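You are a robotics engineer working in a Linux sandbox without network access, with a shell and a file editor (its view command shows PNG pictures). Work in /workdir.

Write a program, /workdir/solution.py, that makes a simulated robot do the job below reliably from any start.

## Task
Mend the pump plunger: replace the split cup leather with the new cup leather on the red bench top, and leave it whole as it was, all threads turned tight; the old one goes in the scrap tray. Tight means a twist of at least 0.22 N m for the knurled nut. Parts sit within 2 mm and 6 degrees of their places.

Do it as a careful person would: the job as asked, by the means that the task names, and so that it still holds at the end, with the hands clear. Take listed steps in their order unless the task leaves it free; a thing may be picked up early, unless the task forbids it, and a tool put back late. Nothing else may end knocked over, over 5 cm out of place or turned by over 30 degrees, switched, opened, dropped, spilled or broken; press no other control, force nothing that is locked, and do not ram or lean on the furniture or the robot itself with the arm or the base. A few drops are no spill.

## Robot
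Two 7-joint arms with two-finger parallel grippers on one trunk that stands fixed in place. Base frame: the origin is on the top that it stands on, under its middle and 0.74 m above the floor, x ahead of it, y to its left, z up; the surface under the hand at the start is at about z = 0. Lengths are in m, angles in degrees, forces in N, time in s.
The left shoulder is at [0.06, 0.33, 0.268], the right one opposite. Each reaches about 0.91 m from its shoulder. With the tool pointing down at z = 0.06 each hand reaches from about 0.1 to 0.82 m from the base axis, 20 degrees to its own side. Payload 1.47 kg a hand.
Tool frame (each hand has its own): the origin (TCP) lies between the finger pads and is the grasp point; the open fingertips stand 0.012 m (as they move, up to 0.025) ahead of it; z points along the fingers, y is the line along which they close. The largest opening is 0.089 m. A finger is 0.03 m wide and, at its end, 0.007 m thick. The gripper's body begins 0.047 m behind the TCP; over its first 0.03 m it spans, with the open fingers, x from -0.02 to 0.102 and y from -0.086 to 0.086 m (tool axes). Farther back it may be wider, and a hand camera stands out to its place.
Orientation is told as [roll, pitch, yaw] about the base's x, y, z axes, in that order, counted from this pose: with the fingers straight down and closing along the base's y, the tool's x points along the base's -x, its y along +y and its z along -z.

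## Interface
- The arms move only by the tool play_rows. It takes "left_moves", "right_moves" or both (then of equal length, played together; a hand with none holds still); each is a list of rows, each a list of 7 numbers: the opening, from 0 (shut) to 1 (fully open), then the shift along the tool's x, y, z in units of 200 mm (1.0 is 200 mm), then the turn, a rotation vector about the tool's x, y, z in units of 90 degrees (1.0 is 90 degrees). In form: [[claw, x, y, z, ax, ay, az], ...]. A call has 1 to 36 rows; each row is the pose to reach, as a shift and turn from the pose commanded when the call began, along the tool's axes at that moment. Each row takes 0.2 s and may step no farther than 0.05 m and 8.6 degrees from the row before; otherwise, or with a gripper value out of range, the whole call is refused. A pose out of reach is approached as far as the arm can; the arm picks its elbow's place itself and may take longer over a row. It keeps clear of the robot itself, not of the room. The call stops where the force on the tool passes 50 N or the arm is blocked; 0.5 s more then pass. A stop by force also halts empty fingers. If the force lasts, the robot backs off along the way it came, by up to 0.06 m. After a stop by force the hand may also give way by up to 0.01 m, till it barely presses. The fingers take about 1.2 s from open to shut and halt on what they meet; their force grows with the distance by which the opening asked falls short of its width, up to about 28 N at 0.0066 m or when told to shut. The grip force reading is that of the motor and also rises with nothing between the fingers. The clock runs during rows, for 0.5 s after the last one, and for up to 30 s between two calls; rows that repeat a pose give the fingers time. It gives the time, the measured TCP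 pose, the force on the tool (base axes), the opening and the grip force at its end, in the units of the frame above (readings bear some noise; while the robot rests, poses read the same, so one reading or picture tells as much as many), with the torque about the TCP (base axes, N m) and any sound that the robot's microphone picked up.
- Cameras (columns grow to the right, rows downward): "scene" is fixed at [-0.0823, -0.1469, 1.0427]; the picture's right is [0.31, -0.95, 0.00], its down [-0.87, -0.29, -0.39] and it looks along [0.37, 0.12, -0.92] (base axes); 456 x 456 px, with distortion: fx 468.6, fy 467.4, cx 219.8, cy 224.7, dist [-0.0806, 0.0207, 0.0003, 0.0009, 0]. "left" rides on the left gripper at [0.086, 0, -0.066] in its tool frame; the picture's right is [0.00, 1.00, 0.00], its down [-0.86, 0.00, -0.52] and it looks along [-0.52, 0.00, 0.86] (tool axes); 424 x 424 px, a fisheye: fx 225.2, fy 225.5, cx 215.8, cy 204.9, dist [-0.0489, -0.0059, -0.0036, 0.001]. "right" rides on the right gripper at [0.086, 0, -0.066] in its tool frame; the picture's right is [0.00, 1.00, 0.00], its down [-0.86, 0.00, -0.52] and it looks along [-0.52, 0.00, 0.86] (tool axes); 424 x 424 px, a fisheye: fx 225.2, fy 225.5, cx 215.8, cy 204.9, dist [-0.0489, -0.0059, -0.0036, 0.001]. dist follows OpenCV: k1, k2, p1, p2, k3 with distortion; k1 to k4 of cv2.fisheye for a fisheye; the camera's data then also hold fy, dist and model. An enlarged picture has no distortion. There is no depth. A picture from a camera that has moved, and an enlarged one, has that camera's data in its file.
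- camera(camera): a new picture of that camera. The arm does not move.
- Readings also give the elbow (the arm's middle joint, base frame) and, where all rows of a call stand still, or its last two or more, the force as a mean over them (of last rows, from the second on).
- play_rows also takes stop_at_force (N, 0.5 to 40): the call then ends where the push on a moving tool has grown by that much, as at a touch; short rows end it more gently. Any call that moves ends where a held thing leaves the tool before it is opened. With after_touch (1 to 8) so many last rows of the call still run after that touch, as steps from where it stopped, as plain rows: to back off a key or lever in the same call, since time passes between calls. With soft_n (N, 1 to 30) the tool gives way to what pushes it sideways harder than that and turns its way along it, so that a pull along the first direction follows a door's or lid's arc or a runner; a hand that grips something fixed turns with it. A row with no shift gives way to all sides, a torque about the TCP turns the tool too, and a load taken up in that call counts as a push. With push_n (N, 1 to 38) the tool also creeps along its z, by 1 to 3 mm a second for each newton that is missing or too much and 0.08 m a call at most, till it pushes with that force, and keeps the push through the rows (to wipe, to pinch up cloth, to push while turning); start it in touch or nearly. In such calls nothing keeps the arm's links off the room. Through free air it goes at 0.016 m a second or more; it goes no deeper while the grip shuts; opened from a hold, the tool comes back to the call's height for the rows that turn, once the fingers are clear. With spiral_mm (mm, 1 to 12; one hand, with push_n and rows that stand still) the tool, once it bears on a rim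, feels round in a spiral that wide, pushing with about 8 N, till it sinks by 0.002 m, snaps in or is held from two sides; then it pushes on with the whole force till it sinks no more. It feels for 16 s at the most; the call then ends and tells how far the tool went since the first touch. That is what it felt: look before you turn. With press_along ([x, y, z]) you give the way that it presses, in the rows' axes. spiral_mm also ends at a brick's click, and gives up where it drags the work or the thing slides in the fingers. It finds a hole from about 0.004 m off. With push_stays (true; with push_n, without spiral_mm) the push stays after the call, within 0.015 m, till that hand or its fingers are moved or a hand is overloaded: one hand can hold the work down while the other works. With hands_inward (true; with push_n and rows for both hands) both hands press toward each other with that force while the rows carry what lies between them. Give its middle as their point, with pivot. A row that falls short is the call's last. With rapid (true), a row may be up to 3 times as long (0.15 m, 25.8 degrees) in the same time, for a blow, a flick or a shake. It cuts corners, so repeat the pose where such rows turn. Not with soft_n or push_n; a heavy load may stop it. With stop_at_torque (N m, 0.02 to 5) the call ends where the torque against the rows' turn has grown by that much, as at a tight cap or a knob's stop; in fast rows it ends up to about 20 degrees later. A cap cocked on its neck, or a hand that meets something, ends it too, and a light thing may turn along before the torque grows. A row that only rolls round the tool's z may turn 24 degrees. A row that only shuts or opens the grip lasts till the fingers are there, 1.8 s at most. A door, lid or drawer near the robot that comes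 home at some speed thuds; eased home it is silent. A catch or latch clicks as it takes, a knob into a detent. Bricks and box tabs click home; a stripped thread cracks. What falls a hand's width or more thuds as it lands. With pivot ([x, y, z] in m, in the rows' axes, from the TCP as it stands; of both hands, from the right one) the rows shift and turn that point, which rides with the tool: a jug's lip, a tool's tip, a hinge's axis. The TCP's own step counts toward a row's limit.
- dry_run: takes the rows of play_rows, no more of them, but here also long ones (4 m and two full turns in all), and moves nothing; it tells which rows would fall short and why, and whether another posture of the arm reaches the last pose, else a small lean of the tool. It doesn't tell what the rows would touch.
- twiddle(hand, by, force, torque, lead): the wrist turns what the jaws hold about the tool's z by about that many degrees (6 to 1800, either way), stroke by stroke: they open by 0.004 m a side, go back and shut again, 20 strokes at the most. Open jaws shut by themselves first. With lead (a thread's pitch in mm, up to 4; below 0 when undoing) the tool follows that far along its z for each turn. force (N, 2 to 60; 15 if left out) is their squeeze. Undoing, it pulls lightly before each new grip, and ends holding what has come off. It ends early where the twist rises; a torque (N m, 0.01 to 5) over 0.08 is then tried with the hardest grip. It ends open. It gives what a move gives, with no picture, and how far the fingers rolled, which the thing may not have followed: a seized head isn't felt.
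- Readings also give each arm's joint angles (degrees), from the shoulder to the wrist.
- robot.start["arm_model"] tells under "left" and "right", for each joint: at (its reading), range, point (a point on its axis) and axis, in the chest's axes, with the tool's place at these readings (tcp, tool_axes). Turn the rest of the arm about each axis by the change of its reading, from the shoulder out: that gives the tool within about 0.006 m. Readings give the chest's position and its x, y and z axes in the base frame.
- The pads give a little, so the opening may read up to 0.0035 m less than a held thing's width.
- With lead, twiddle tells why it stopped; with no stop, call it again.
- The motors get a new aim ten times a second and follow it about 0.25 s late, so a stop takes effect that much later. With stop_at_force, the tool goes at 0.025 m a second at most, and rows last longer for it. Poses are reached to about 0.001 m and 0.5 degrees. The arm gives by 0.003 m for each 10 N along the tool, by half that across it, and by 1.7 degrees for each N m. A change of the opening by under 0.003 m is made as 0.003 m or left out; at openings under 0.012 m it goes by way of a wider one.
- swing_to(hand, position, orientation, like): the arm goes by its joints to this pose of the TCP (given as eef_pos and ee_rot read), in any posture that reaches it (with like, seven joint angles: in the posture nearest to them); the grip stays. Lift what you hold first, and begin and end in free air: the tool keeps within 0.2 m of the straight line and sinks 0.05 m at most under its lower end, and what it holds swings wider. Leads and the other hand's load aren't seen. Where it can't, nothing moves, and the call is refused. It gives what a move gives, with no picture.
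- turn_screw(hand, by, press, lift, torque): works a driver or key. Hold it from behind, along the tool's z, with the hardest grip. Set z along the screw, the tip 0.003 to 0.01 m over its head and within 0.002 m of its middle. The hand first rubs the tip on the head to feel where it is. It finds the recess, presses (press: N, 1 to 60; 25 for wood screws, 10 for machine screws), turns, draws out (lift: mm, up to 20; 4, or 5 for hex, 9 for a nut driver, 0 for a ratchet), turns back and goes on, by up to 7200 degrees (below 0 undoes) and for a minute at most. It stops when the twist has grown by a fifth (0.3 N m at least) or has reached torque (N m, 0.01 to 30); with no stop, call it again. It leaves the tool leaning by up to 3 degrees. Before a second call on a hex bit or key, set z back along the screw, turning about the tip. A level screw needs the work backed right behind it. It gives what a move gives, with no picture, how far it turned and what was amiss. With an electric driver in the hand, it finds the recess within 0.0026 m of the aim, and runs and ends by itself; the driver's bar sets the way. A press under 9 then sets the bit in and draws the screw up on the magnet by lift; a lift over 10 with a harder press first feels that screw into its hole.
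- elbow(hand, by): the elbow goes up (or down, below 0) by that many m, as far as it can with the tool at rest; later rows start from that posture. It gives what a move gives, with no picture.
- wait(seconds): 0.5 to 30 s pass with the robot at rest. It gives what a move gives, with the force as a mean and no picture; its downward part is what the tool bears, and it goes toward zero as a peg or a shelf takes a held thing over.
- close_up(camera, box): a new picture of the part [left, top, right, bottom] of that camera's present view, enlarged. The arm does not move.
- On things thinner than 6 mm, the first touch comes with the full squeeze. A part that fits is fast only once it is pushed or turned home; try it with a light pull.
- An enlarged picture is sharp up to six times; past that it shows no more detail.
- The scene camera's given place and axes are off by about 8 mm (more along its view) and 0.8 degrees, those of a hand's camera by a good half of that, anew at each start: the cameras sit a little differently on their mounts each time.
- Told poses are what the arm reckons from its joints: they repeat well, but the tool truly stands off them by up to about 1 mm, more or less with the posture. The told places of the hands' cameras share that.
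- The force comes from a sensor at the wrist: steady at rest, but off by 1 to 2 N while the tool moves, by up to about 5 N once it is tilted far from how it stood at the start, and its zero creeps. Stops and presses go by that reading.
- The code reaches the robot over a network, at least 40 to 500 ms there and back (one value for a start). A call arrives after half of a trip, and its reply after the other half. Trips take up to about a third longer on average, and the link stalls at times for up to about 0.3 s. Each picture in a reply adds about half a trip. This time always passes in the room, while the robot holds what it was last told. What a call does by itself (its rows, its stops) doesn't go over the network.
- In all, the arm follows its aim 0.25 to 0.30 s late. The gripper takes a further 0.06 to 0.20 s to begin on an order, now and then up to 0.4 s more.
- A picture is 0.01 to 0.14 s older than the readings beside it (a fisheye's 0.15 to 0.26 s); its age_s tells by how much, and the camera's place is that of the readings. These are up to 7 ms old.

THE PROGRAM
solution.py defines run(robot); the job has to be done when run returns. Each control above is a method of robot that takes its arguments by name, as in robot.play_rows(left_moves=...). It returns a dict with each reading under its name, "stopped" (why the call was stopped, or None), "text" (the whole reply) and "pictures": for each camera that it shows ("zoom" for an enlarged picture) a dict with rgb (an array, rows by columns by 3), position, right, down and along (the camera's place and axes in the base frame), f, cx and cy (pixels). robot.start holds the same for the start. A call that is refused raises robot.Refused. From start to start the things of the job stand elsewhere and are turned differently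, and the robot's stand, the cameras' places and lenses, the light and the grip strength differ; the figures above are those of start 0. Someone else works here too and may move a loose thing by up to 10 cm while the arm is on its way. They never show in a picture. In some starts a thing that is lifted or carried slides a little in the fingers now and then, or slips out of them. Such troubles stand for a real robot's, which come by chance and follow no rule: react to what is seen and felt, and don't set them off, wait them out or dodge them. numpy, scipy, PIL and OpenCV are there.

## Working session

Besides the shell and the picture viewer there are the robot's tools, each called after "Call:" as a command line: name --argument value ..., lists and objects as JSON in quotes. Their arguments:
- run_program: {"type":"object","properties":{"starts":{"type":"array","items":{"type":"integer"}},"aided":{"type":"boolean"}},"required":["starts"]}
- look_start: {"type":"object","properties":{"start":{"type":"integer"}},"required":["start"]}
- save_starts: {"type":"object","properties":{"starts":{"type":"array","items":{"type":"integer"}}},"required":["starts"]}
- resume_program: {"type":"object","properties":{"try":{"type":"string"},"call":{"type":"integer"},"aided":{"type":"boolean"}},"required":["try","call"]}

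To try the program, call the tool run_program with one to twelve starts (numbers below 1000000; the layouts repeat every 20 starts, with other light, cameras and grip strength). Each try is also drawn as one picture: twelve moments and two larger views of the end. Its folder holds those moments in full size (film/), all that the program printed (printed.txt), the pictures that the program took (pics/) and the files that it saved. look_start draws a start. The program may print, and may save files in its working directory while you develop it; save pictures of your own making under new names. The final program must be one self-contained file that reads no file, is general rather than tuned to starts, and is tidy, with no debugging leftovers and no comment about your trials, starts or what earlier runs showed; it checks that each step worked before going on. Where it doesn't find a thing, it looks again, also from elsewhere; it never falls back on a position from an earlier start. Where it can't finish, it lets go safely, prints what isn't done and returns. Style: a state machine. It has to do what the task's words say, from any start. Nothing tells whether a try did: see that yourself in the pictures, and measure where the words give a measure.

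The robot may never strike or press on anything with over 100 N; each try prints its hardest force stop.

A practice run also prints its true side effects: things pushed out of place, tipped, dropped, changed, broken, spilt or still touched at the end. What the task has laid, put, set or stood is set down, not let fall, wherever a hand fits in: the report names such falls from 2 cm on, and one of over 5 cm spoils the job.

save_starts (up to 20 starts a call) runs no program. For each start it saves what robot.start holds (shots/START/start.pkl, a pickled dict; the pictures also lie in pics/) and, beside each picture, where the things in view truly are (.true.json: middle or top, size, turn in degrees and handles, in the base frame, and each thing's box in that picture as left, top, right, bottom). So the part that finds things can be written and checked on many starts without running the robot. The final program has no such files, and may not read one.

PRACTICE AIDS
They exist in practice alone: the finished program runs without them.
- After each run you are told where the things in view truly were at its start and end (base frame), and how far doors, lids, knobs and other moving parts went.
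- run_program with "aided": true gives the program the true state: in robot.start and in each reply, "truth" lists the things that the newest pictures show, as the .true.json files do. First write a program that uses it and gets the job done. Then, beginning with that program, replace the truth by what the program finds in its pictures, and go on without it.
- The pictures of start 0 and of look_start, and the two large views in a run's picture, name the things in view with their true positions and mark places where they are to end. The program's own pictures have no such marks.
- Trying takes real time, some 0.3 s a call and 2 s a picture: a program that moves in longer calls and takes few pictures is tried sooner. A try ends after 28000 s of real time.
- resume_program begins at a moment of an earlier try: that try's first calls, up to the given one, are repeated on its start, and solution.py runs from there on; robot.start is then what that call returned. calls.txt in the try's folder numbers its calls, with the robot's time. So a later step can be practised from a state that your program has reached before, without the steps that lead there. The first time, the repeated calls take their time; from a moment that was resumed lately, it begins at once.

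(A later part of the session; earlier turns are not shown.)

View /workdir/tmp/scene0.png

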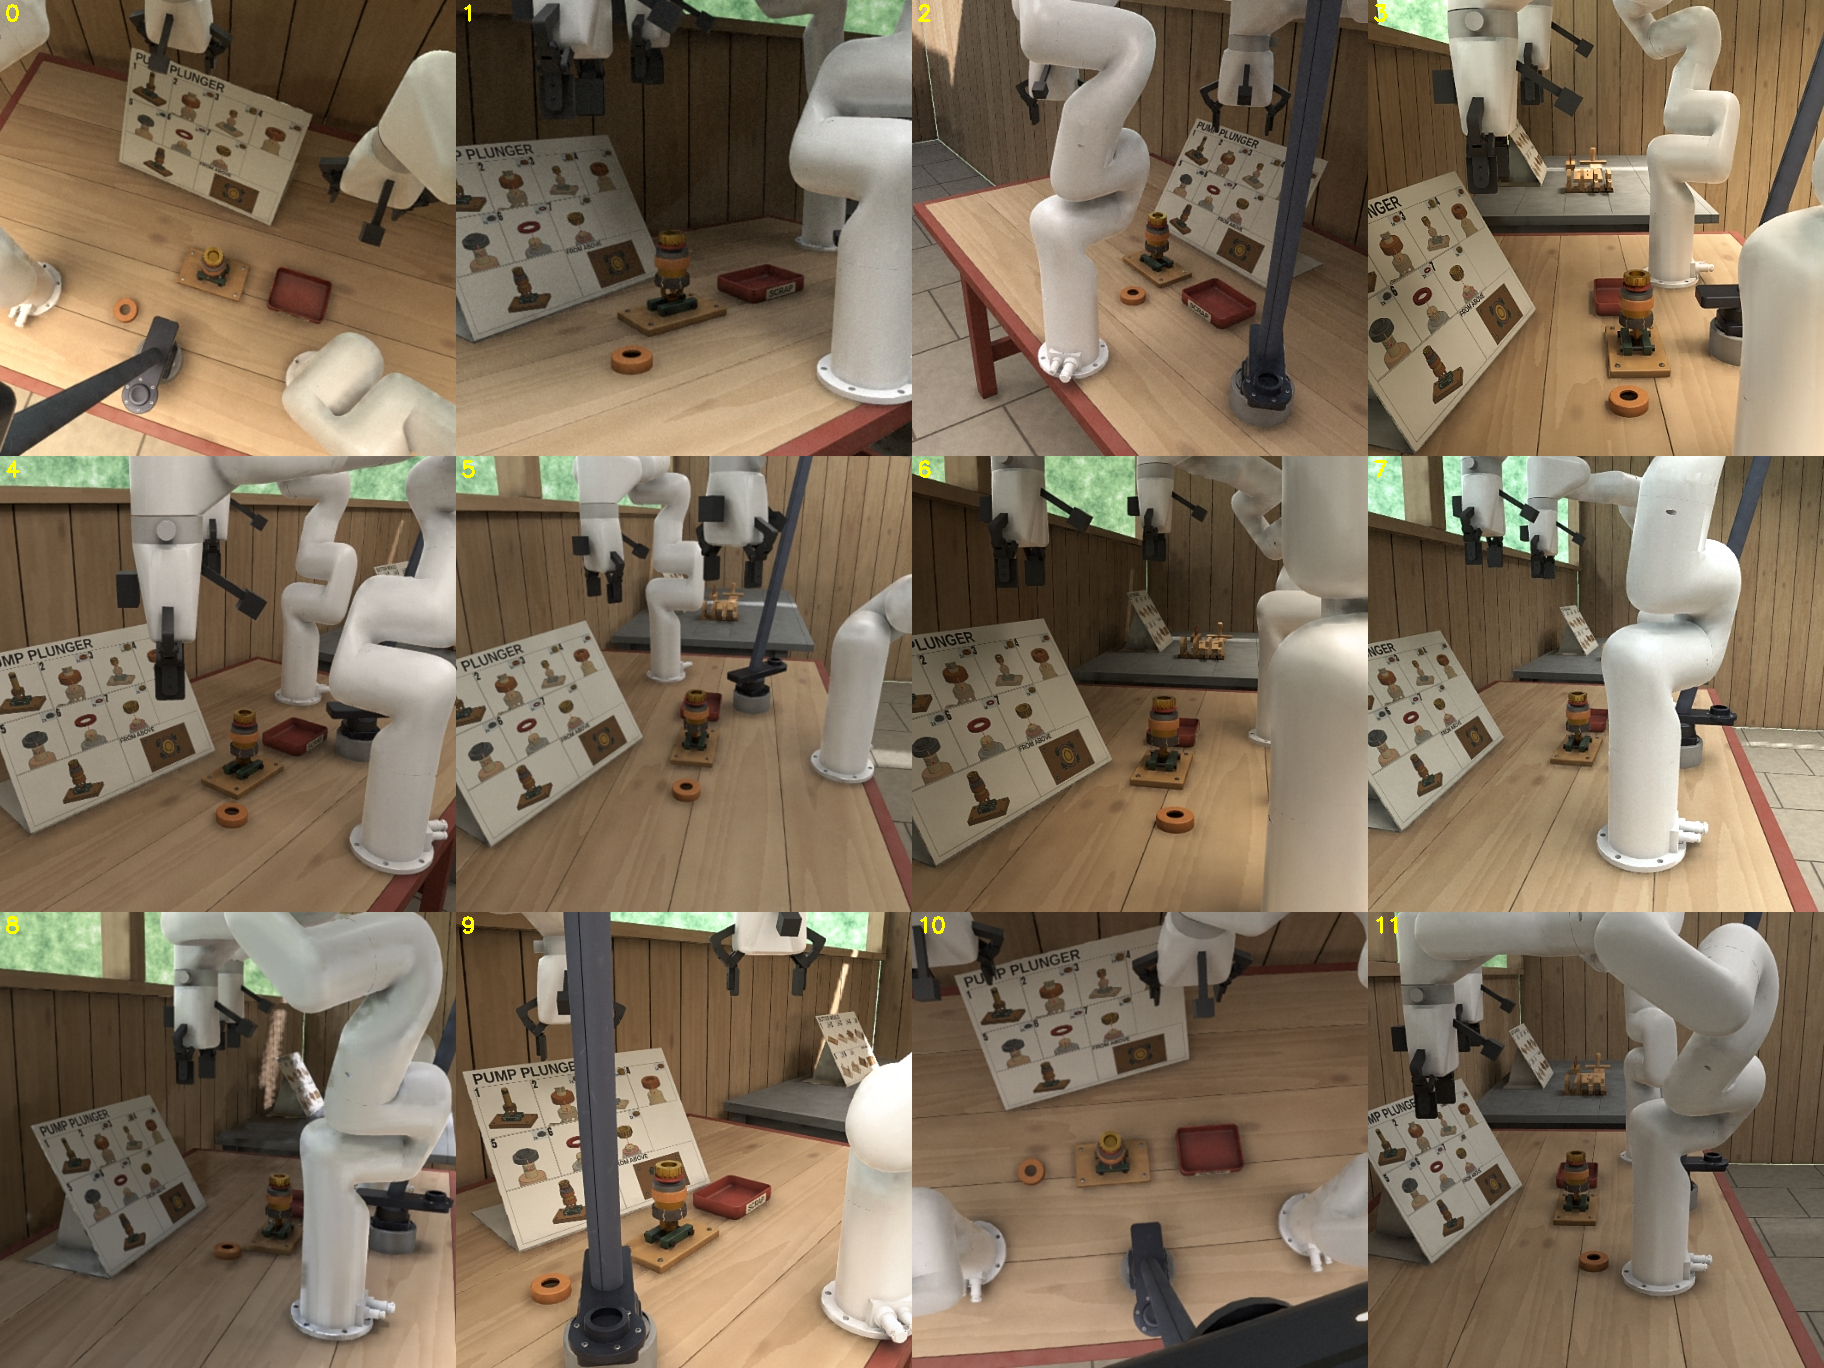

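View /workdir/tmp/scene1.png

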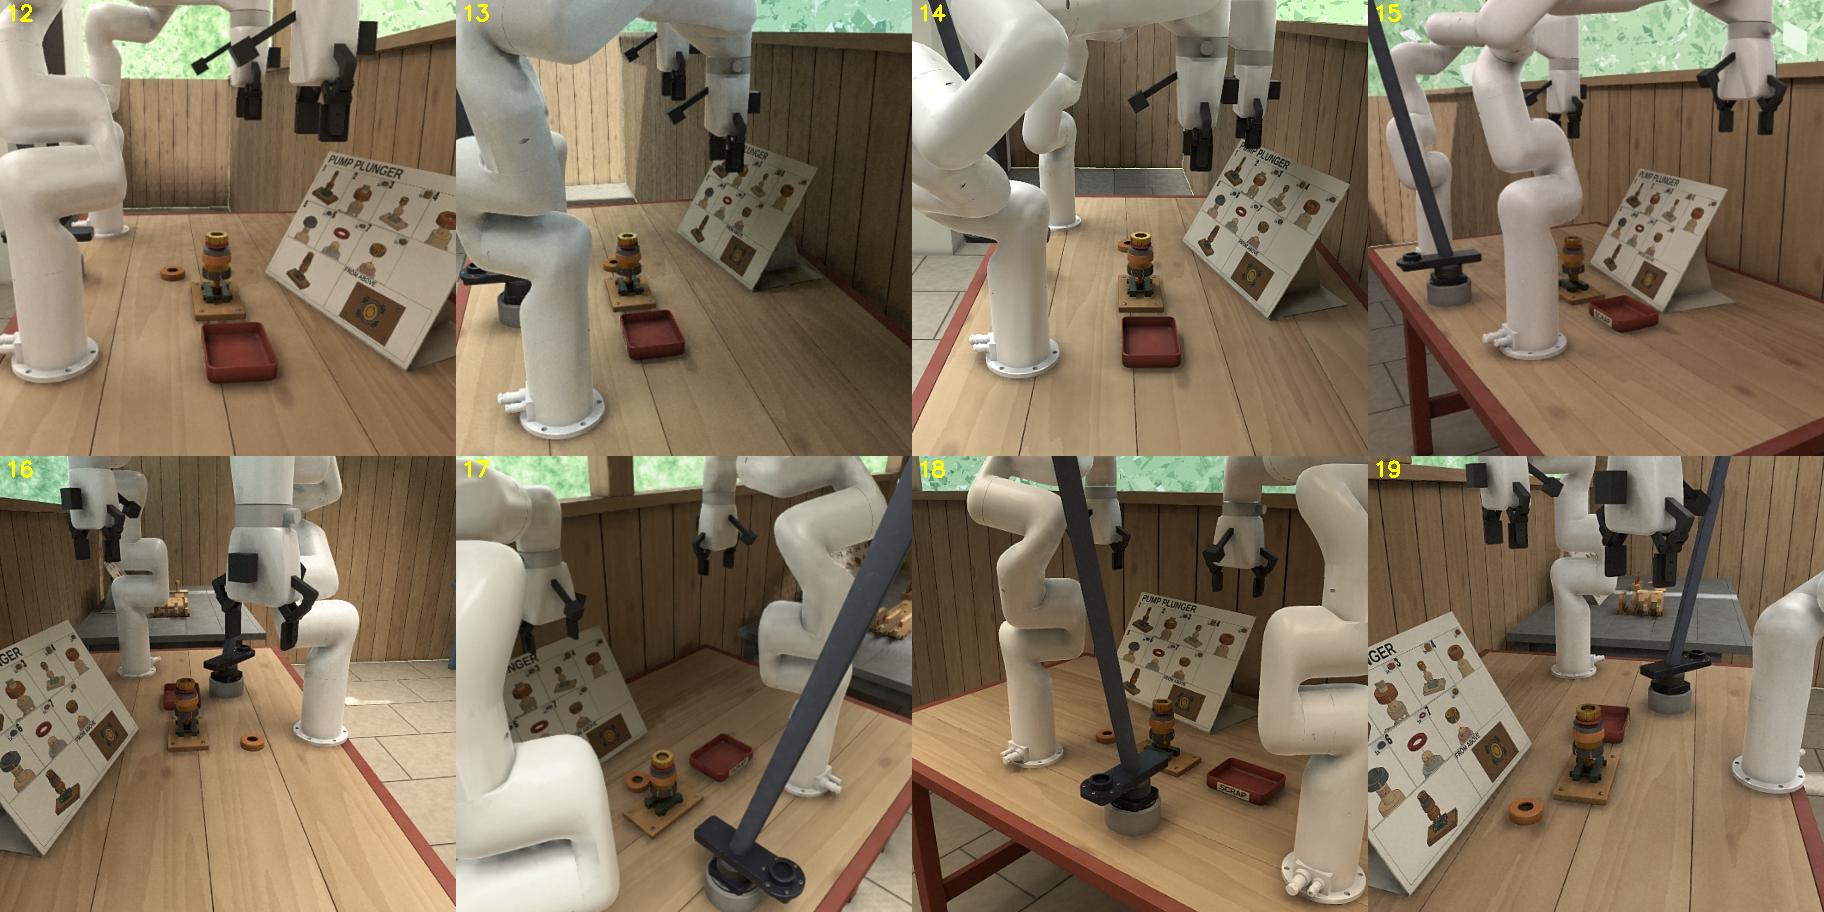

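```bash
cd /workdir; cat > solution.py <<'EOF'
import numpy as np, cv2, os, pickle
from scipy.spatial.transform import Rotation as Rot
R0=np.diag([-1.,1,-1])
def rot(rpy): return Rot.from_euler('xyz',rpy,degrees=True).as_matrix()@R0
def project(pic,P):
    d=np.asarray(P,float)-pic['position']
    v=np.stack([d@pic['right'],d@pic['down'],d@pic['along']],-1)
    m=pic.get('model'); k=pic.get('dist'); fy=pic.get('fy',pic['f'])
    x,y=v[...,0]/v[...,2],v[...,1]/v[...,2]
    if m=='fisheye':
        r=np.hypot(v[...,0],v[...,1])+1e-12; t=np.arctan2(r,v[...,2])
        td=t*(1+k[0]*t**2+k[1]*t**4+k[2]*t**6+k[3]*t**8)
        x,y=v[...,0]/r*td,v[...,1]/r*td
    elif m=='radial':
        r2=x*x+y*y; s=1+k[0]*r2+k[1]*r2*r2
        x,y=x*s,y*s
    return np.stack([pic['f']*x+pic['cx'],fy*y+pic['cy']],-1)
def run(robot):
    print(os.getcwd(), os.listdir('.'))
    T={t['name']:t for t in robot.start['truth']} if isinstance(robot.start['truth'],list) else robot.start['truth']
    print(T)
    c=np.array(T['knurled nut']['centre'])
    sc=robot.start['pictures']['scene']
    u=project(sc,[c[0],c[1],0.08]); print(u)
    r=robot.close_up(camera='scene',box=[int(u[0]-45),int(u[1]-45),int(u[0]+45),int(u[1]+45)])
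    print(r['text']); print({k:(v if k!='rgb' else v.shape) for k,v in r['pictures']['zoom'].items()})
    r=robot.swing_to(hand='left',position=[0.25,0.4,0.3],orientation=[0,0,0]); print(r['text'])
    r=robot.swing_to(hand='right',position=[c[0]+0.0,c[1],0.3],orientation=[0,0,0]); print(r['text'])
    r=robot.camera(camera='right')
    r=robot.close_up(camera='right',box=[110,110,320,320])
    r=robot.swing_to(hand='right',position=[c[0]+0.0,c[1],0.17],orientation=[0,0,0]); print(r['text'])
    r=robot.camera(camera='right')
    u=project(r['pictures']['right'],[c[0],c[1],0.1])
    r=robot.close_up(camera='right',box=[int(u[0]-70),int(u[1]-70),int(u[0]+70),int(u[1]+70)])
    print(r['text']); print({k:(v if k!='rgb' else v.shape) for k,v in r['pictures']['zoom'].items()})
    r=robot.play_rows(right_moves=[[1,0,0,-0.2,0,0,0]]); print(r['text'], r['pictures'].keys())
    r=robot.swing_to(hand='right',position=[c[0]-0.03,c[1]-0.06,0.1],orientation=[50,0,0]) if False else r
    r=robot.swing_to(hand='right',position=[c[0],c[1]-0.12,0.21],orientation=[0,0,90]); print(r['text'])
    r=robot.swing_to(hand='right',position=[c[0],c[1]-0.08,0.1],orientation=[0,-30,90]); print(r['text'])
    r=robot.camera(camera='right')
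    u=project(r['pictures']['right'],[c[0],c[1],0.08])
    r=robot.close_up(camera='right',box=[int(u[0]-80),int(u[1]-80),int(u[0]+80),int(u[1]+80)])
    r=robot.swing_to(hand='right',position=[0.4,0.03,0.22],orientation=[0,-20,0]); print(r['text'])
    r=robot.camera(camera='right')
    for b in ([40,40,220,220],[200,40,380,220],[40,180,220,360],[200,180,380,360]):
        robot.close_up(camera='right',box=b)
EOF
```

```text
(no output)
```

Call:
run_program --starts '[3]' --aided true

```text
start 3: the program ran to its end; ended at 20 s after 19 calls; force stops 0; side effects: none; picture: runs/002_start3/film.png
truly, at the start (base frame, m): cup leather middle [0.193, 0.142, 0.008], turned -172.0 degrees; brass spacer middle [0.17, 0.0, 0.085], turned -90.0 degrees; cup leather middle [0.17, 0.0, 0.094], turned -90.0 degrees; iron follower middle [0.17, 0.0, 0.109], turned -90.0 degrees; fibre washer middle [0.17, 0.0, 0.119], turned -90.0 degrees; knurled nut middle [0.17, 0.0, 0.129], turned -90.0 degrees; split cup leather middle [0.17, 0.0, 0.064], turned -90.0 degrees; plunger scrap top [0.18, -0.2, 0.004], turned -90.0 degrees; plunger leaflet middle [0.49, 0.012, 0.133], turned -105.0 degrees; scrap tray middle [0.18, -0.2, 0.014], turned -90.0 degrees
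truly, at the end (base frame, m): cup leather middle [0.193, 0.142, 0.008], turned -172.0 degrees; brass spacer middle [0.17, 0.0, 0.085], turned -90.0 degrees; cup leather middle [0.17, 0.0, 0.094], turned -90.0 degrees; iron follower middle [0.17, 0.0, 0.109], turned -90.0 degrees; fibre washer middle [0.17, 0.0, 0.119], turned -90.0 degrees; knurled nut middle [0.17, 0.0, 0.129], turned -72.0 degrees; split cup leather middle [0.17, 0.0, 0.064], turned -90.0 degrees; plunger scrap top [0.18, -0.2, 0.004], turned -90.0 degrees; plunger leaflet middle [0.49, 0.012, 0.133], turned -105.0 degrees; scrap tray middle [0.18, -0.2, 0.014], turned -90.0 degrees
ht_ft_force: [-0.3, -0.1, -0.1]
right_moment: [0.0, -0.07, 0.0]
right_finger_gap: 0.0887
right_gripper_force: 0.0
right_joint angles: [91.8, -24.0, -18.7, 142.3, -8.4, 60.8, -101.2]
right_elbow: [0.0791, -0.403, 0.556]
right joints allow a turn about the tool's z of: [340.0, -120.0]
chest position: [0.0001, -0.0001, 0.2681]
chest axes: [[1.0, 0.0, 0.0], [0.0, 1.0, 0.0], [0.0, 0.0, 1.0]] dict_keys([])
time: 11.7
left_eef_pos: [0.2502, 0.3999, 0.2995]
left_ee_rot: [0.0, 0.1, 0.0]
left_ft_force: [0.3, 0.0, -0.2]
left_moment: [0.0, 0.05, 0.0]
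left_finger_gap: 0.0887
left_gripper_force: 0.1
left_joint angles: [46.4, -75.5, -30.8, 144.0, -31.1, 106.7, -151.9]
left_elbow: [-0.1078, 0.546, 0.3851]
right_eef_pos: [0.1703, -0.1197, 0.2099]
right_ee_rot: [0.0, -0.2, 90.0]
right_ft_force: [-0.1, -0.1, 0.1]
right_moment: [0.0, -0.01, 0.01]
right_finger_gap: 0.0887
right_gripper_force: 0.1
right_joint angles: [11.8, -64.9, 38.7, 156.4, 34.9, 83.8, 116.4]
right_elbow: [-0.1888, -0.349, 0.43]
chest position: [0.0001, -0.0001, 0.2681]
chest axes: [[1.0, 0.0, 0.0], [0.0, 1.0, 0.0], [0.0, 0.0, 1.0]]
time: 14.8
left_eef_pos: [0.2502, 0.3999, 0.2995]
left_ee_rot: [0.0, 0.1, 0.0]
left_ft_force: [0.1, -0.1, -0.2]
left_moment: [0.01, 0.02, 0.0]
left_finger_gap: 0.0887
left_gripper_force: 0.1
left_joint angles: [46.4, -75.4, -30.8, 144.0, -31.1, 106.7, -151.9]
left_elbow: [-0.1078, 0.546, 0.3851]
right_eef_pos: [0.1699, -0.0797, 0.0997]
right_ee_rot: [-0.2, -30.1, 90.0]
right_ft_force: [-0.8, -0.1, -0.1]
right_moment: [0.02, -0.1, -0.07]
right_finger_gap: 0.0887
right_gripper_force: 0.0
right_joint angles: [122.7, -43.6, -46.6, 168.7, 114.3, -26.1, 43.4]
right_elbow: [0.187, -0.4581, 0.505]
chest position: [0.0001, -0.0001, 0.2681]
chest axes: [[1.0, 0.0, 0.0], [0.0, 1.0, 0.0], [0.0, 0.0, 1.0]]
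time: 19.1
left_eef_pos: [0.2502, 0.3999, 0.2995]
left_ee_rot: [0.0, 0.1, 0.0]
left_ft_force: [0.3, 0.0, -0.4]
left_moment: [0.0, 0.05, -0.01]
left_finger_gap: 0.0887
left_gripper_force: 0.0
left_joint angles: [46.4, -75.5, -30.8, 144.0, -31.1, 106.7, -151.9]
left_elbow: [-0.1078, 0.546, 0.3851]
right_eef_pos: [0.4005, 0.0297, 0.2204]
right_ee_rot: [-0.2, -19.8, -0.1]
right_ft_force: [0.1, 0.1, -0.1]
right_moment: [-0.02, 0.0, -0.01]
right_finger_gap: 0.0887
right_gripper_force: 0.0
right_joint angles: [58.1, -2.4, -6.0, 125.3, -21.9, 47.0, -114.1]
right_elbow: [0.0859, -0.299, 0.5631]
chest position: [0.0001, -0.0001, 0.2681]
chest axes: [[1.0, 0.0, 0.0], [0.0, 1.0, 0.0], [0.0, 0.0, 1.0]]
```

```bash
cd /workdir; ls -R runs/002_start3 | head -80; cat runs/002_start3/calls.txt; head -c 5000 runs/002_start3/printed.txt
```

```text
runs/002_start3:
calls.txt
film
film.png
pics
printed.txt
solution.py

runs/002_start3/film:
00_0s.png
01_0s.png
02_5s.png
03_5s.png
04_5s.png
05_12s.png
06_12s.png
07_19s.png
08_19s.png
09_19s.png
10_20s.png
11_20s.png

runs/002_start3/pics:
000_left.json
000_left.png
000_right.json
000_right.png
000_scene.json
000_scene.png
001_zoom.json
001_zoom.png
004_right.json
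004_right.png
005_zoom.json
005_zoom.png
008_right.json
008_right.png
009_zoom.json
009_zoom.png
014_right.json
014_right.png
015_zoom.json
015_zoom.png
018_right.json
018_right.png
019_zoom.json
019_zoom.png
020_zoom.json
020_zoom.png
021_zoom.json
021_zoom.png
022_zoom.json
022_zoom.png
1 0.1 s close_up
2 2.0 s swing_to
3 3.5 s swing_to
4 3.6 s camera
5 3.8 s close_up
6 5.2 s swing_to
7 5.3 s camera
8 5.6 s close_up
9 6.5 s play_rows
10 11.7 s swing_to
11 14.8 s swing_to
12 14.9 s camera
13 15.1 s close_up
14 19.1 s swing_to
15 19.2 s camera
16 19.4 s close_up
17 19.6 s close_up
18 19.9 s close_up
19 20.1 s close_up
/workdir/runs/002_start3 ['.link', 'solution.py', 'printed.txt', 'pics']
{'cup leather': {'name': 'cup leather', 'centre': [0.17, 0.0, 0.094], 'size': [0.054, 0.054, 0.016], 'yaw': -90.0, 'tilt': 0, 'foot_top_z': [0.086, 0.102]}, 'brass spacer': {'name': 'brass spacer', 'centre': [0.17, 0.0, 0.085], 'size': [0.045, 0.045, 0.026], 'yaw': -90.0, 'tilt': 0, 'foot_top_z': [0.072, 0.098]}, 'iron follower': {'name': 'iron follower', 'centre': [0.17, 0.0, 0.109], 'size': [0.05, 0.05, 0.015], 'yaw': -90.0, 'tilt': 0, 'foot_top_z': [0.102, 0.117]}, 'fibre washer': {'name': 'fibre washer', 'centre': [0.17, 0.0, 0.119], 'size': [0.043, 0.043, 0.004], 'yaw': -90.0, 'tilt': 0, 'foot_top_z': [0.117, 0.121]}, 'knurled nut': {'name': 'knurled nut', 'centre': [0.17, 0.0, 0.129], 'size': [0.04, 0.04, 0.016], 'yaw': -90.0, 'tilt': 0, 'foot_top_z': [0.121, 0.137]}, 'split cup leather': {'name': 'split cup leather', 'centre': [0.17, 0.0, 0.064], 'size': [0.054, 0.054, 0.016], 'yaw': -90.0, 'tilt': 0, 'foot_top_z': [0.056, 0.072]}, 'plunger scrap': {'name': 'plunger scrap', 'top': [0.18, -0.2, 0.004], 'size': [0.124, 0.094], 'yaw': -90.0}, 'plunger leaflet': {'name': 'plunger leaflet',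 'centre': [0.49, 0.012, 0.133], 'size': [0.42, 0.193, 0.265], 'yaw': -105.0, 'tilt': 0, 'foot_top_z': [0.0, 0.265]}, 'scrap tray': {'name': 'scrap tray', 'centre': [0.18, -0.2, 0.014], 'size': [0.13, 0.1, 0.028], 'yaw': -90.0, 'tilt': 0, 'foot_top_z': [0.0, 0.028]}}
[260.17690139 291.94132484]
5.02 times; it has an f, cx and cy of its own
{'position': array([0.2599, 0.7546, 0.4199]), 'right': array([-0.9994,  0.0356,  0.    ]), 'down': array([ 0.0104,  0.2904, -0.9568]), 'along': array([-0.0341, -0.9562, -0.2906]), 'f': 2656.5, 'cx': 25.0, 'cy': -107.5, 'age_s': 0.021, 'rgb': (456, 456, 3)}
time: 2.0
left_eef_pos: [0.25, 0.3997, 0.2996]
left_ee_rot: [-0.1, 0.0, 0.0]
left_ft_force: [0.2, 0.1, -0.4]
left_moment: [-0.01, 0.03, -0.01]
left_finger_gap: 0.0887
left_gripper_force: 0.1
left_joint angles: [46.4, -75.6, -30.8, 144.0, -31.1, 106.7, -151.9]
left_elbow: [-0.1092, 0.5461, 0.3851]
right_eef_pos: [0.3377, -0.198, 0.3973]
right_ee_rot: [0.0, 0.0, 0.0]
right_ft_force: [-0.1, 0.0, 0.0]
right_moment: [0.01, -0.01, 0.0]
right_finger_gap: 0.0887
right_gripper_force: 0.1
right_joint angles: [64.0, -35.7, -24.6, 117.0, -14.1, 95.9, -137.9]
right_elbow: [0.022, -0.4582, 0.5341]
chest position: [0.0001, -0.0001, 0.2681]
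chest axes: [[1.0, 0.0001, 0.0], [-0.0001, 1.0, 0.0], [0.0, 0.0, 1.0]]
time: 3.5
left_eef_pos: [0.25, 0.4002, 0.2995]
left_ee_rot: [0.0, 0.1, 0.0]
left_ft_force: [0.4, 0.0, -0.1]
left_moment: [0.01, 0.06, -0.01]
left_finger_gap: 0.0887
left_gripper_force: 0.1
left_joint angles: [46.4, -75.5, -30.8, 144.0, -31.1, 106.7, -152.0]
left_elbow: [-0.1078, 0.546, 0.3851]
right_eef_pos: [0.1702, -0.0001, 0.3001]
right_ee_rot: [-0.3, 0.0, 0.1]
right_ft_force: [-0.1, 0.1, 0.5]
right_moment: [-0.01, -0.01, 0.0]
right_finger_gap: 0.0887
right_gripper_force: 0.1
right_joint angles: [71.3, -25.4, 0.3, 129.4, 0.0, 76.2, -108.6]
right_elbow: [0.035, -0.4041, 0.5551]
chest position: [0.0001, -0.0001, 0.2681]
chest axes: [[1.0, 0.0, 0.0], [0.0, 1.0, 0.0], [0.0, 0.0, 1.0]]
time: 5.2
left_eef_pos: [0.2502, 0.3999, 0.2995]
left_ee_rot: [0.0, 0.1, 0.0]
left_ft_force: [0.3, 0.0, -0.1]
left_moment: [0.0, 0.04, 0.0]
left_finger_gap: 0.0887
left_gripper_force: 0.0
left_joint angles: [46.4, -75.5, -30.8, 144.0, -31.1, 106.7, -151.9]
left_elbow: [-0.1078, 0.546, 0.3851]
right_eef_pos: [0.1697, 0.0002, 0.17]
right_ee_rot: [0.0, 0.2, -0.1]
right_ft_force: [-0.2, -0.1, 0.2]
right_moment: [0.02, -0.03, 0.0]
right_finger_gap: 0.0887
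right_gripper_force: 0.1
right_joint angles: [92.4, -20.6, -20.2, 146.3, -8.4, 53.5, -101.4]
right_elbow: [0.0802, -0.3859, 0.5599]
chest position: [0.0001, -0.0001, 0.2681]
chest axes: [[1.0, 0.0, 0.0], [0.0, 1.0, 0.0], [0.0, 0.0, 1.0]]
2.78 times; it has an f, cx and cy of its own
{'position': array([0.0836, 0.0016, 0.237 ]), 'right': array([0.003 , 1.    , 0.0021]), 'down': array([ 0.8577, -0.0037,  0.5141]), 'along': array([ 5.141e-01,  2.000e-04, -8.577e-01]), 'f': 626.4, 'cx': 221.1, 'cy': 195.2, 'age_s': 0.182, 'rgb': (424, 424, 3)}
time: 6.5
left_eef_pos: [0.2502, 0.3999, 0.2995]
left_ee_rot: [0.0, 0.1, 0.0]
left_ft_force: [0.3, 0.1, -0.1]
left_moment: [-0.01, 0.05, 0.0]
left_finger_gap: 0.0887
left_gripper_force: 0.0
left_joint angles: [46.4, -75.5, -30.8, 144.0, -31.1, 106.7, -151.9]
left_elbow: [-0.1078, 0.546, 0.3851]
right_eef_pos: [0.1701, -0.0005, 0.2096]
right_ee_rot: [0.1, 0.2, -0.2]
right_ft_force: [-0.3, -0.1, -0.1]
right_moment: [0.0, -0.07, 0.0]
right_finger_gap: 0.0887
right_gripper_force: 0.0
right_joint angles: [91.8, -24.0, -18.7, 142.3, -8.4, 60.8, -101.2]
right_elbow: [0.0791, -0.403, 0.556]
right joints allow a turn about the tool's z of: [340.0, -120.0]
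chest position: [0.0001, -0.0001, 0.2681]
chest axes: [[1.0, 0.0, 0.0], [0.0, 1.0, 0.0], [0.0, 0.0, 1.0]] dict_keys([])
time: 11.7
left_eef_pos: [0.2502, 0.3999, 0.29
```

View /workdir/runs/002_start3/film.png

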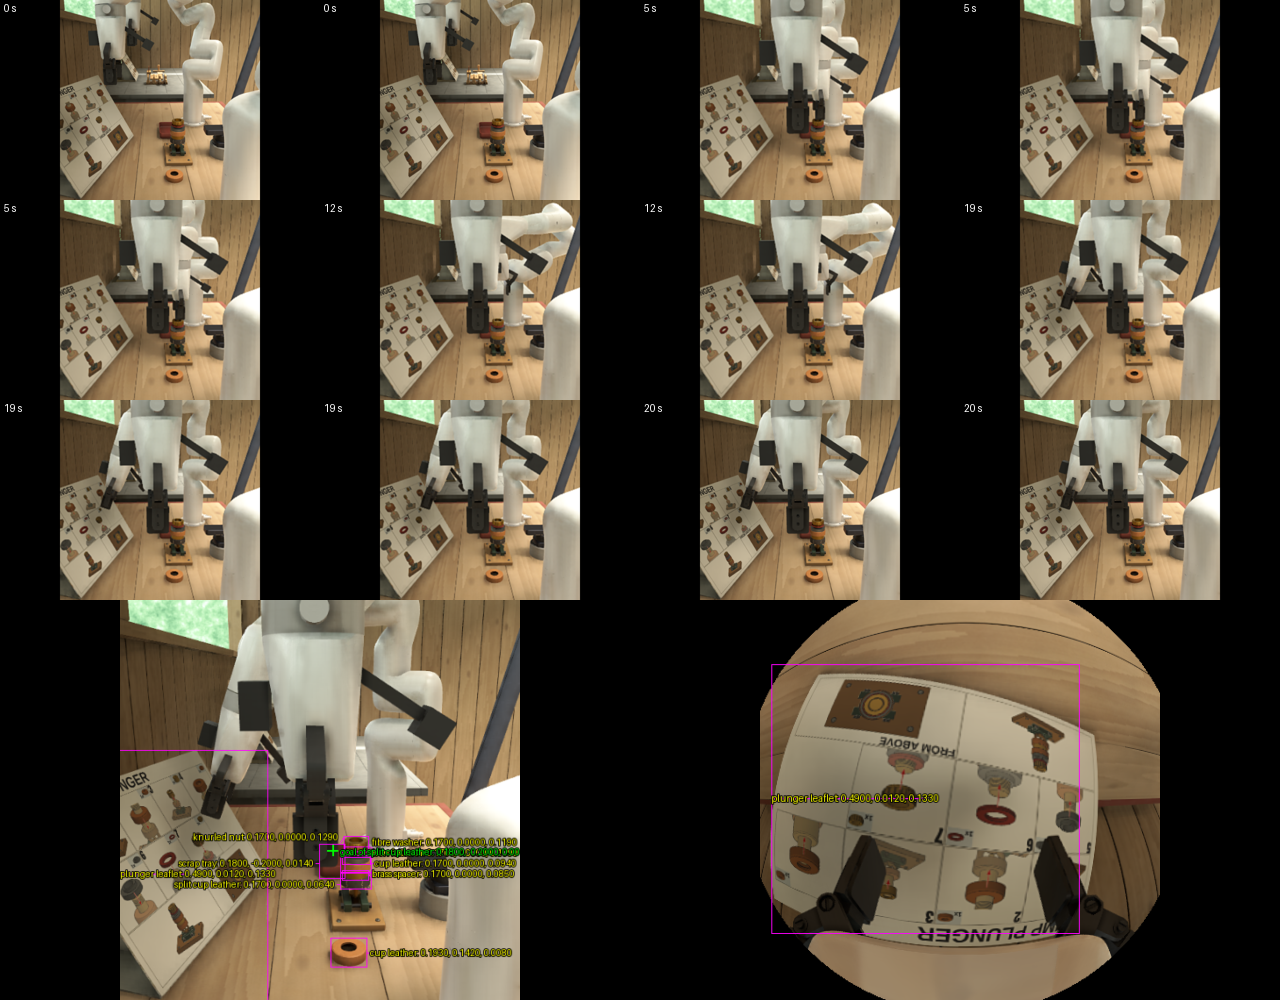

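```bash
cd /workdir; cat > mont.py <<'EOF'
import sys, cv2, numpy as np
def mont(out, files, cols=3, size=None, flip=False):
    ims=[]
    for f in files:
        im=cv2.imread(f) if isinstance(f,str) else f
        if flip: im=im[::-1,::-1]
        s=size or 424
        im=cv2.resize(im,(s,int(round(s*im.shape[0]/im.shape[1]))),interpolation=cv2.INTER_CUBIC)
        c=np.zeros((s,s,3),np.uint8); h=min(s,im.shape[0]); c[:h]=im[:h]
        if isinstance(f,str): cv2.putText(c,f.split('/')[-1][:-4],(4,16),0,0.5,(0,255,255),1)
        ims.append(c)
    while len(ims)%cols: ims.append(np.zeros_like(ims[0]))
    cv2.imwrite(out,np.vstack([np.hstack(ims[i:i+cols]) for i in range(0,len(ims),cols)]))
if __name__=='__main__':
    mont(sys.argv[1],sys.argv[4:],int(sys.argv[2]),abs(int(sys.argv[3])),int(sys.argv[3])<0)
EOF
P=runs/002_start3/pics; python3 mont.py tmp/a.png 3 560 $P/001_zoom.png $P/004_right.png $P/005_zoom.png $P/008_right.png $P/009_zoom.png $P/015_zoom.png;  python3 mont.py tmp/b.png 2 -560 $P/022_zoom.png $P/021_zoom.png $P/020_zoom.png $P/019_zoom.png
```

```text
(no output)
```

View /workdir/tmp/a.png

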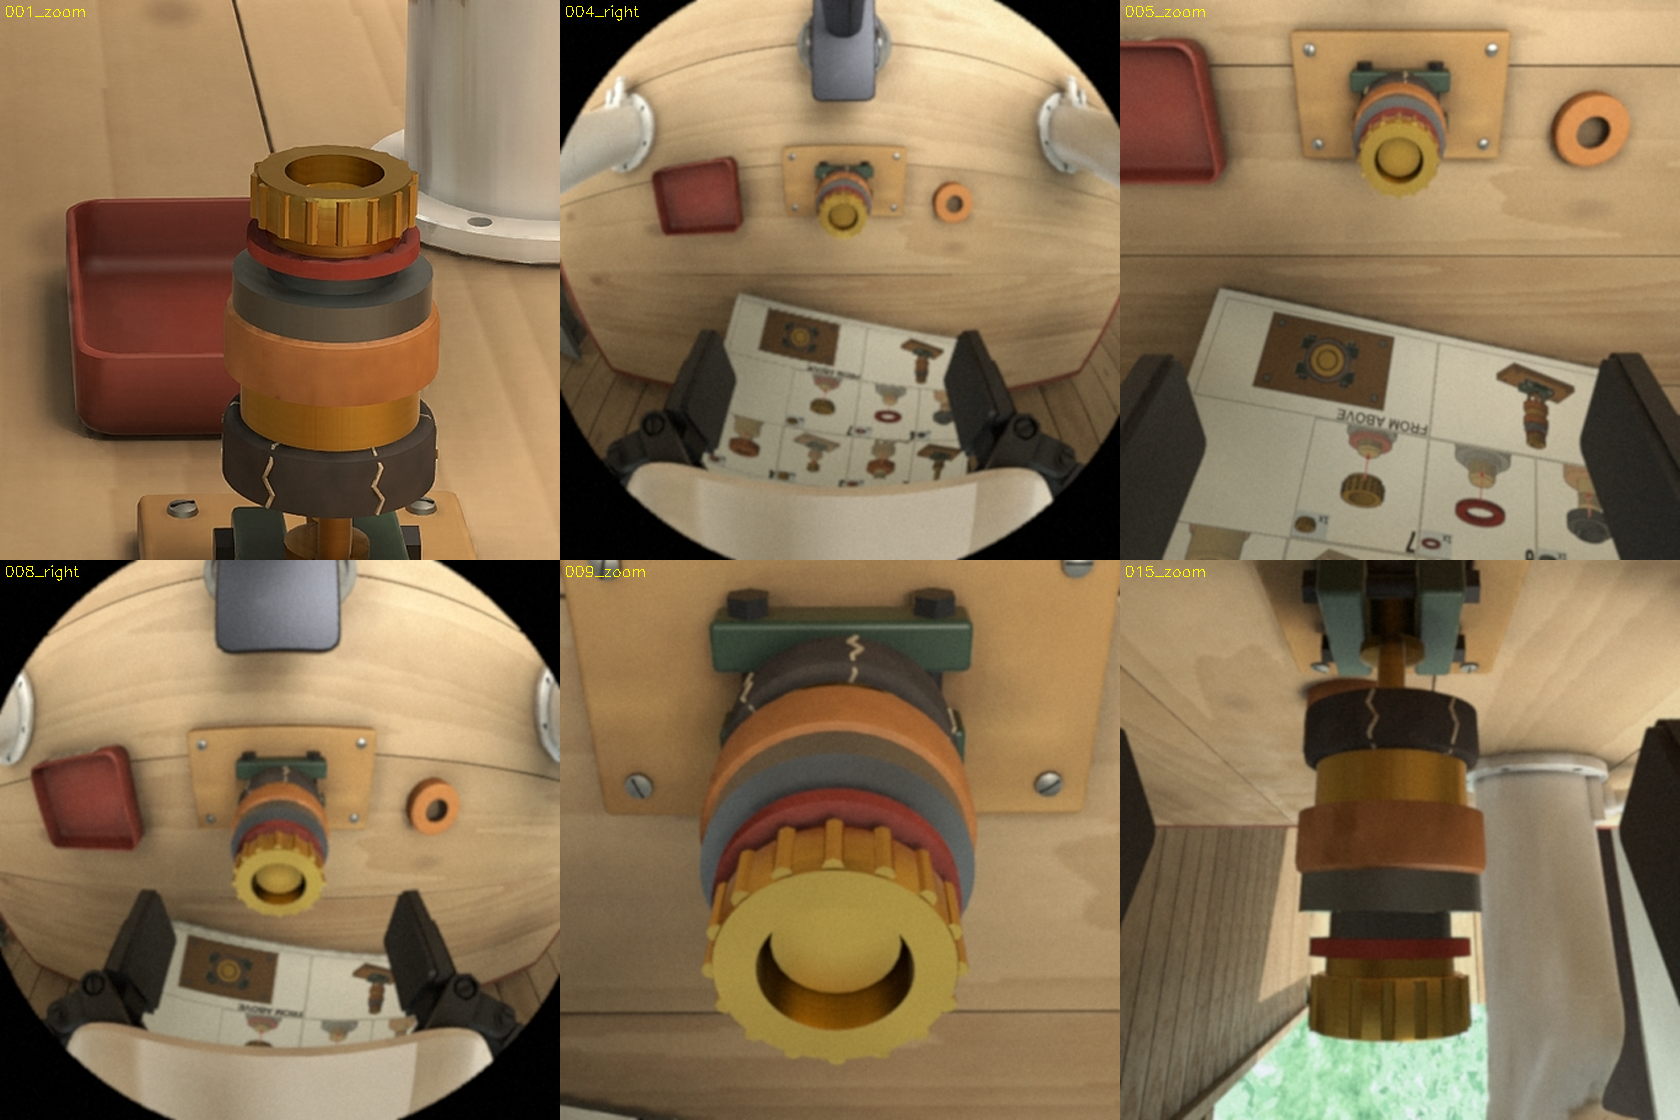

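View /workdir/tmp/b.png

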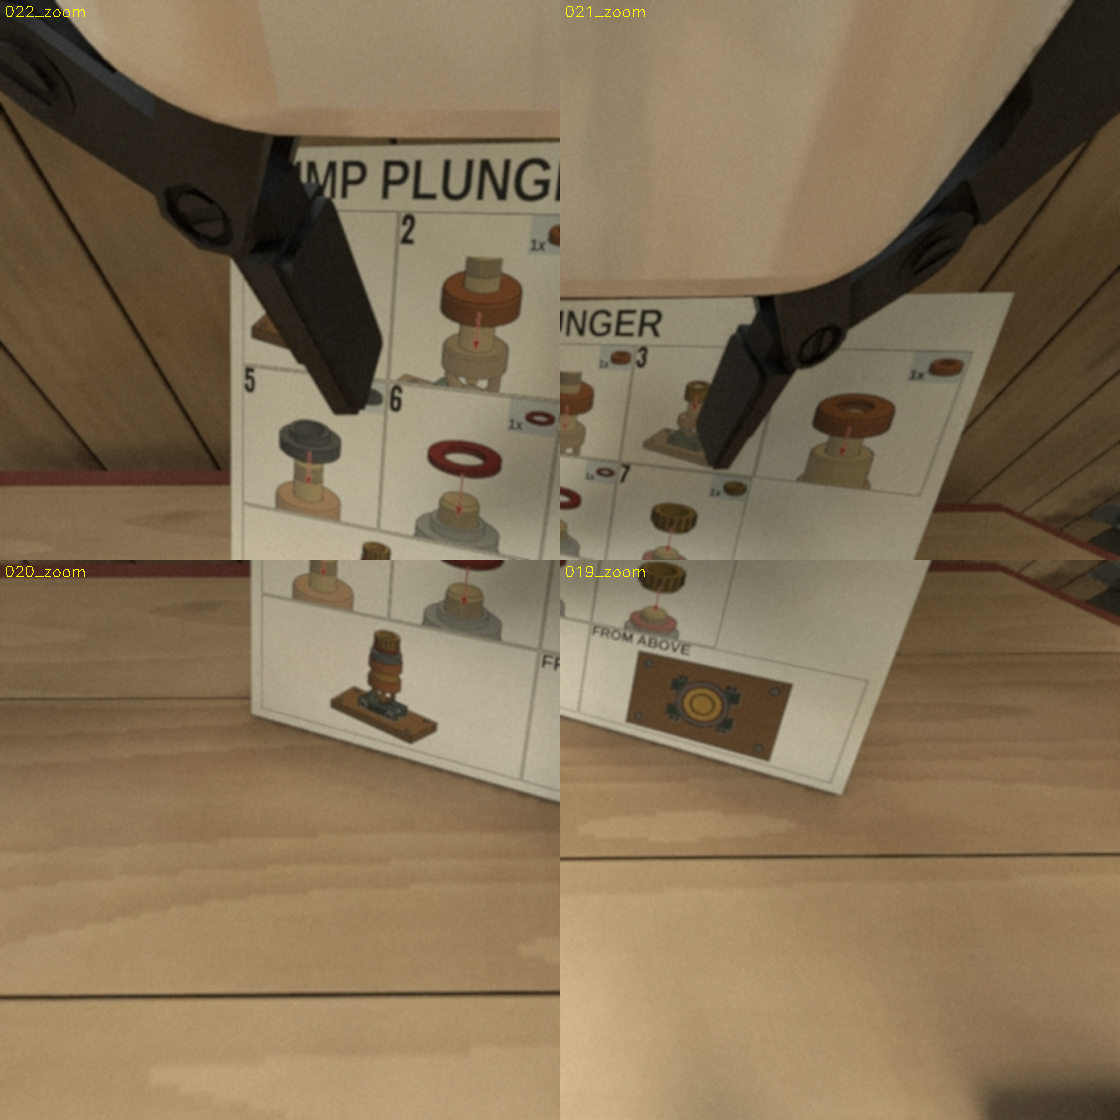

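```bash
cd /workdir; cat > dev.py <<'EOF'
import numpy as np, cv2, os, pickle
from scipy.spatial.transform import Rotation as Rot
R0=np.diag([-1.,1,-1])
def rot(rpy): return Rot.from_euler('xyz',rpy,degrees=True).as_matrix()@R0
def project(pic,P):
    d=np.asarray(P,float)-pic['position']
    v=np.stack([d@pic['right'],d@pic['down'],d@pic['along']],-1)
    m=pic.get('model'); k=pic.get('dist'); fy=pic.get('fy',pic['f'])
    x,y=v[...,0]/v[...,2],v[...,1]/v[...,2]
    if m=='fisheye':
        r=np.hypot(v[...,0],v[...,1])+1e-12; t=np.arctan2(r,v[...,2])
        td=t*(1+k[0]*t**2+k[1]*t**4+k[2]*t**6+k[3]*t**8)
        x,y=v[...,0]/r*td,v[...,1]/r*td
    elif m=='radial':
        r2=x*x+y*y; s=1+k[0]*r2+k[1]*r2*r2
        x,y=x*s,y*s
    return np.stack([pic['f']*x+pic['cx'],fy*y+pic['cy']],-1)
def tip(w): return 0.012+np.sqrt(0.055**2-(0.035465-(0.0887-w)/2)**2)-0.04204
class Arm:
    def __init__(s,robot,hand):
        s.r=robot; s.h=hand; s.last=robot.start; s.lens=None
        if s.h+'_eef_pos' not in s.last: s.last=robot.wait(seconds=0.5)
        s.claw=s.last[hand+'_finger_gap']/0.0887; s.claw=min(1,s.claw); s.n=0
    def pos(s): return np.array(s.last[s.h+'_eef_pos'])
    def R(s): return rot(s.last[s.h+'_ee_rot'])
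    def show(s,tag=''):
        l=s.last;h=s.h
        print(f"[{l['time']}] {tag}: p{l[h+'_eef_pos']} r{l[h+'_ee_rot']} F{l[h+'_ft_force']} M{l[h+'_moment']} gap {l[h+'_finger_gap']} gf {l[h+'_gripper_force']} stop={l['stopped']}")
        known=('time','left_','right_','chest')
        for x in l['text'].split('\n'):
            if not x.startswith(known) and 'joints allow' not in x: print('     >',x)
    def move(s,p=None,rpy=None,claw=None,step=0.03,hold=0,tag='move',**kw):
        p0,Ra=s.pos(),s.R()
        p=p0 if p is None else np.array(p,float); Rb=Ra if rpy is None else rot(rpy)
        if claw is not None: s.claw=claw
        d=Ra.T@(p-p0); w=Rot.from_matrix(Ra.T@Rb).as_rotvec(degrees=True)
        n=int(max(1,np.ceil(np.linalg.norm(d)/step),np.ceil(np.linalg.norm(w)/8)))
        rows=[[s.claw,*(d*i/n/0.2),*(w*i/n/90)] for i in range(1,n+1)]
        rows+= [rows[-1]]*hold
        s.last=s.r.play_rows(**{s.h+'_moves':[[float(x) for x in r] for r in rows]},**kw); s.show(tag); return s.last
    def grip(s,w):
        s.claw=w/0.0887; s.last=s.r.play_rows(**{s.h+'_moves':[[s.claw,0,0,0,0,0,0]]}); s.show('grip')
    def swing(s,p,rpy,**kw):
        s.last=s.r.swing_to(hand=s.h,position=[float(x) for x in p],orientation=[float(x) for x in rpy],**kw); s.show('swing')
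    def call(s,name,**kw):
        s.last=getattr(s.r,name)(**kw); s.show(name+str(kw)); return s.last
    def cam(s):
        r=s.r.camera(camera=s.h); s.lens=r['pictures'][s.h]; s.truth(r); return s.lens
    def truth(s,r):
        for t in r.get('truth') or []:
            if 'centre' in t and 'leaflet' not in t['name'] and 'tray' not in t['name']: print('       T',t['name'],t['centre'],t['yaw'],t['tilt'])
    def zoom(s,P,half=70,name=None):
        l=dict(s.lens or s.cam()); R=s.R()
        l['position']=s.pos()+R@[0.086,0,-0.066]; l['right']=R@[0,1,0]; l['down']=R@[-0.857,0,-0.515]; l['along']=R@[-0.515,0,0.857]
        u=project(l,P); u=np.clip(u,half,423-half)
        r=s.r.close_up(camera=s.h,box=[int(u[0]-half),int(u[1]-half),int(u[0]+half),int(u[1]+half)])
        z=r['pictures']['zoom']; z['tcp']=s.pos(); z['R']=R; z['truth']=r.get('truth')
        s.n+=1; pickle.dump(z,open(f'z_{s.n:03d}_{name}.pkl','wb')); cv2.imwrite(f'z_{s.n:03d}_{name}.png',z['rgb'][:,:,::-1])
        return r
EOF
cat > solution.py <<'EOF'
import sys; sys.path.insert(0,'/workdir')
from dev import *
def run(robot):
    c=np.array([0.17,0.0])
    L=Arm(robot,'left'); A=Arm(robot,'right')
    L.swing([0.25,0.45,0.4],[0,0,0])
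    A.swing([*c,0.22],[0,0,0]); A.cam()
    A.move([*c,0.17],[0,0,0],claw=0.06/0.0887)
    A.move([*c,0.1473],[0,0,0])
    A.zoom([*c,0.13],name='nut')
    A.grip(0.0)
    A.call('twiddle',hand='right',by=-180,force=30,lead=-2); A.cam()
    A.call('twiddle',hand='right',by=-180,force=15,lead=-2); A.cam()
    A.call('twiddle',hand='right',by=-360,force=15,lead=-2); A.cam()
    A.zoom([*c,0.13],name='nut')
EOF
```

```text
(no output)
```

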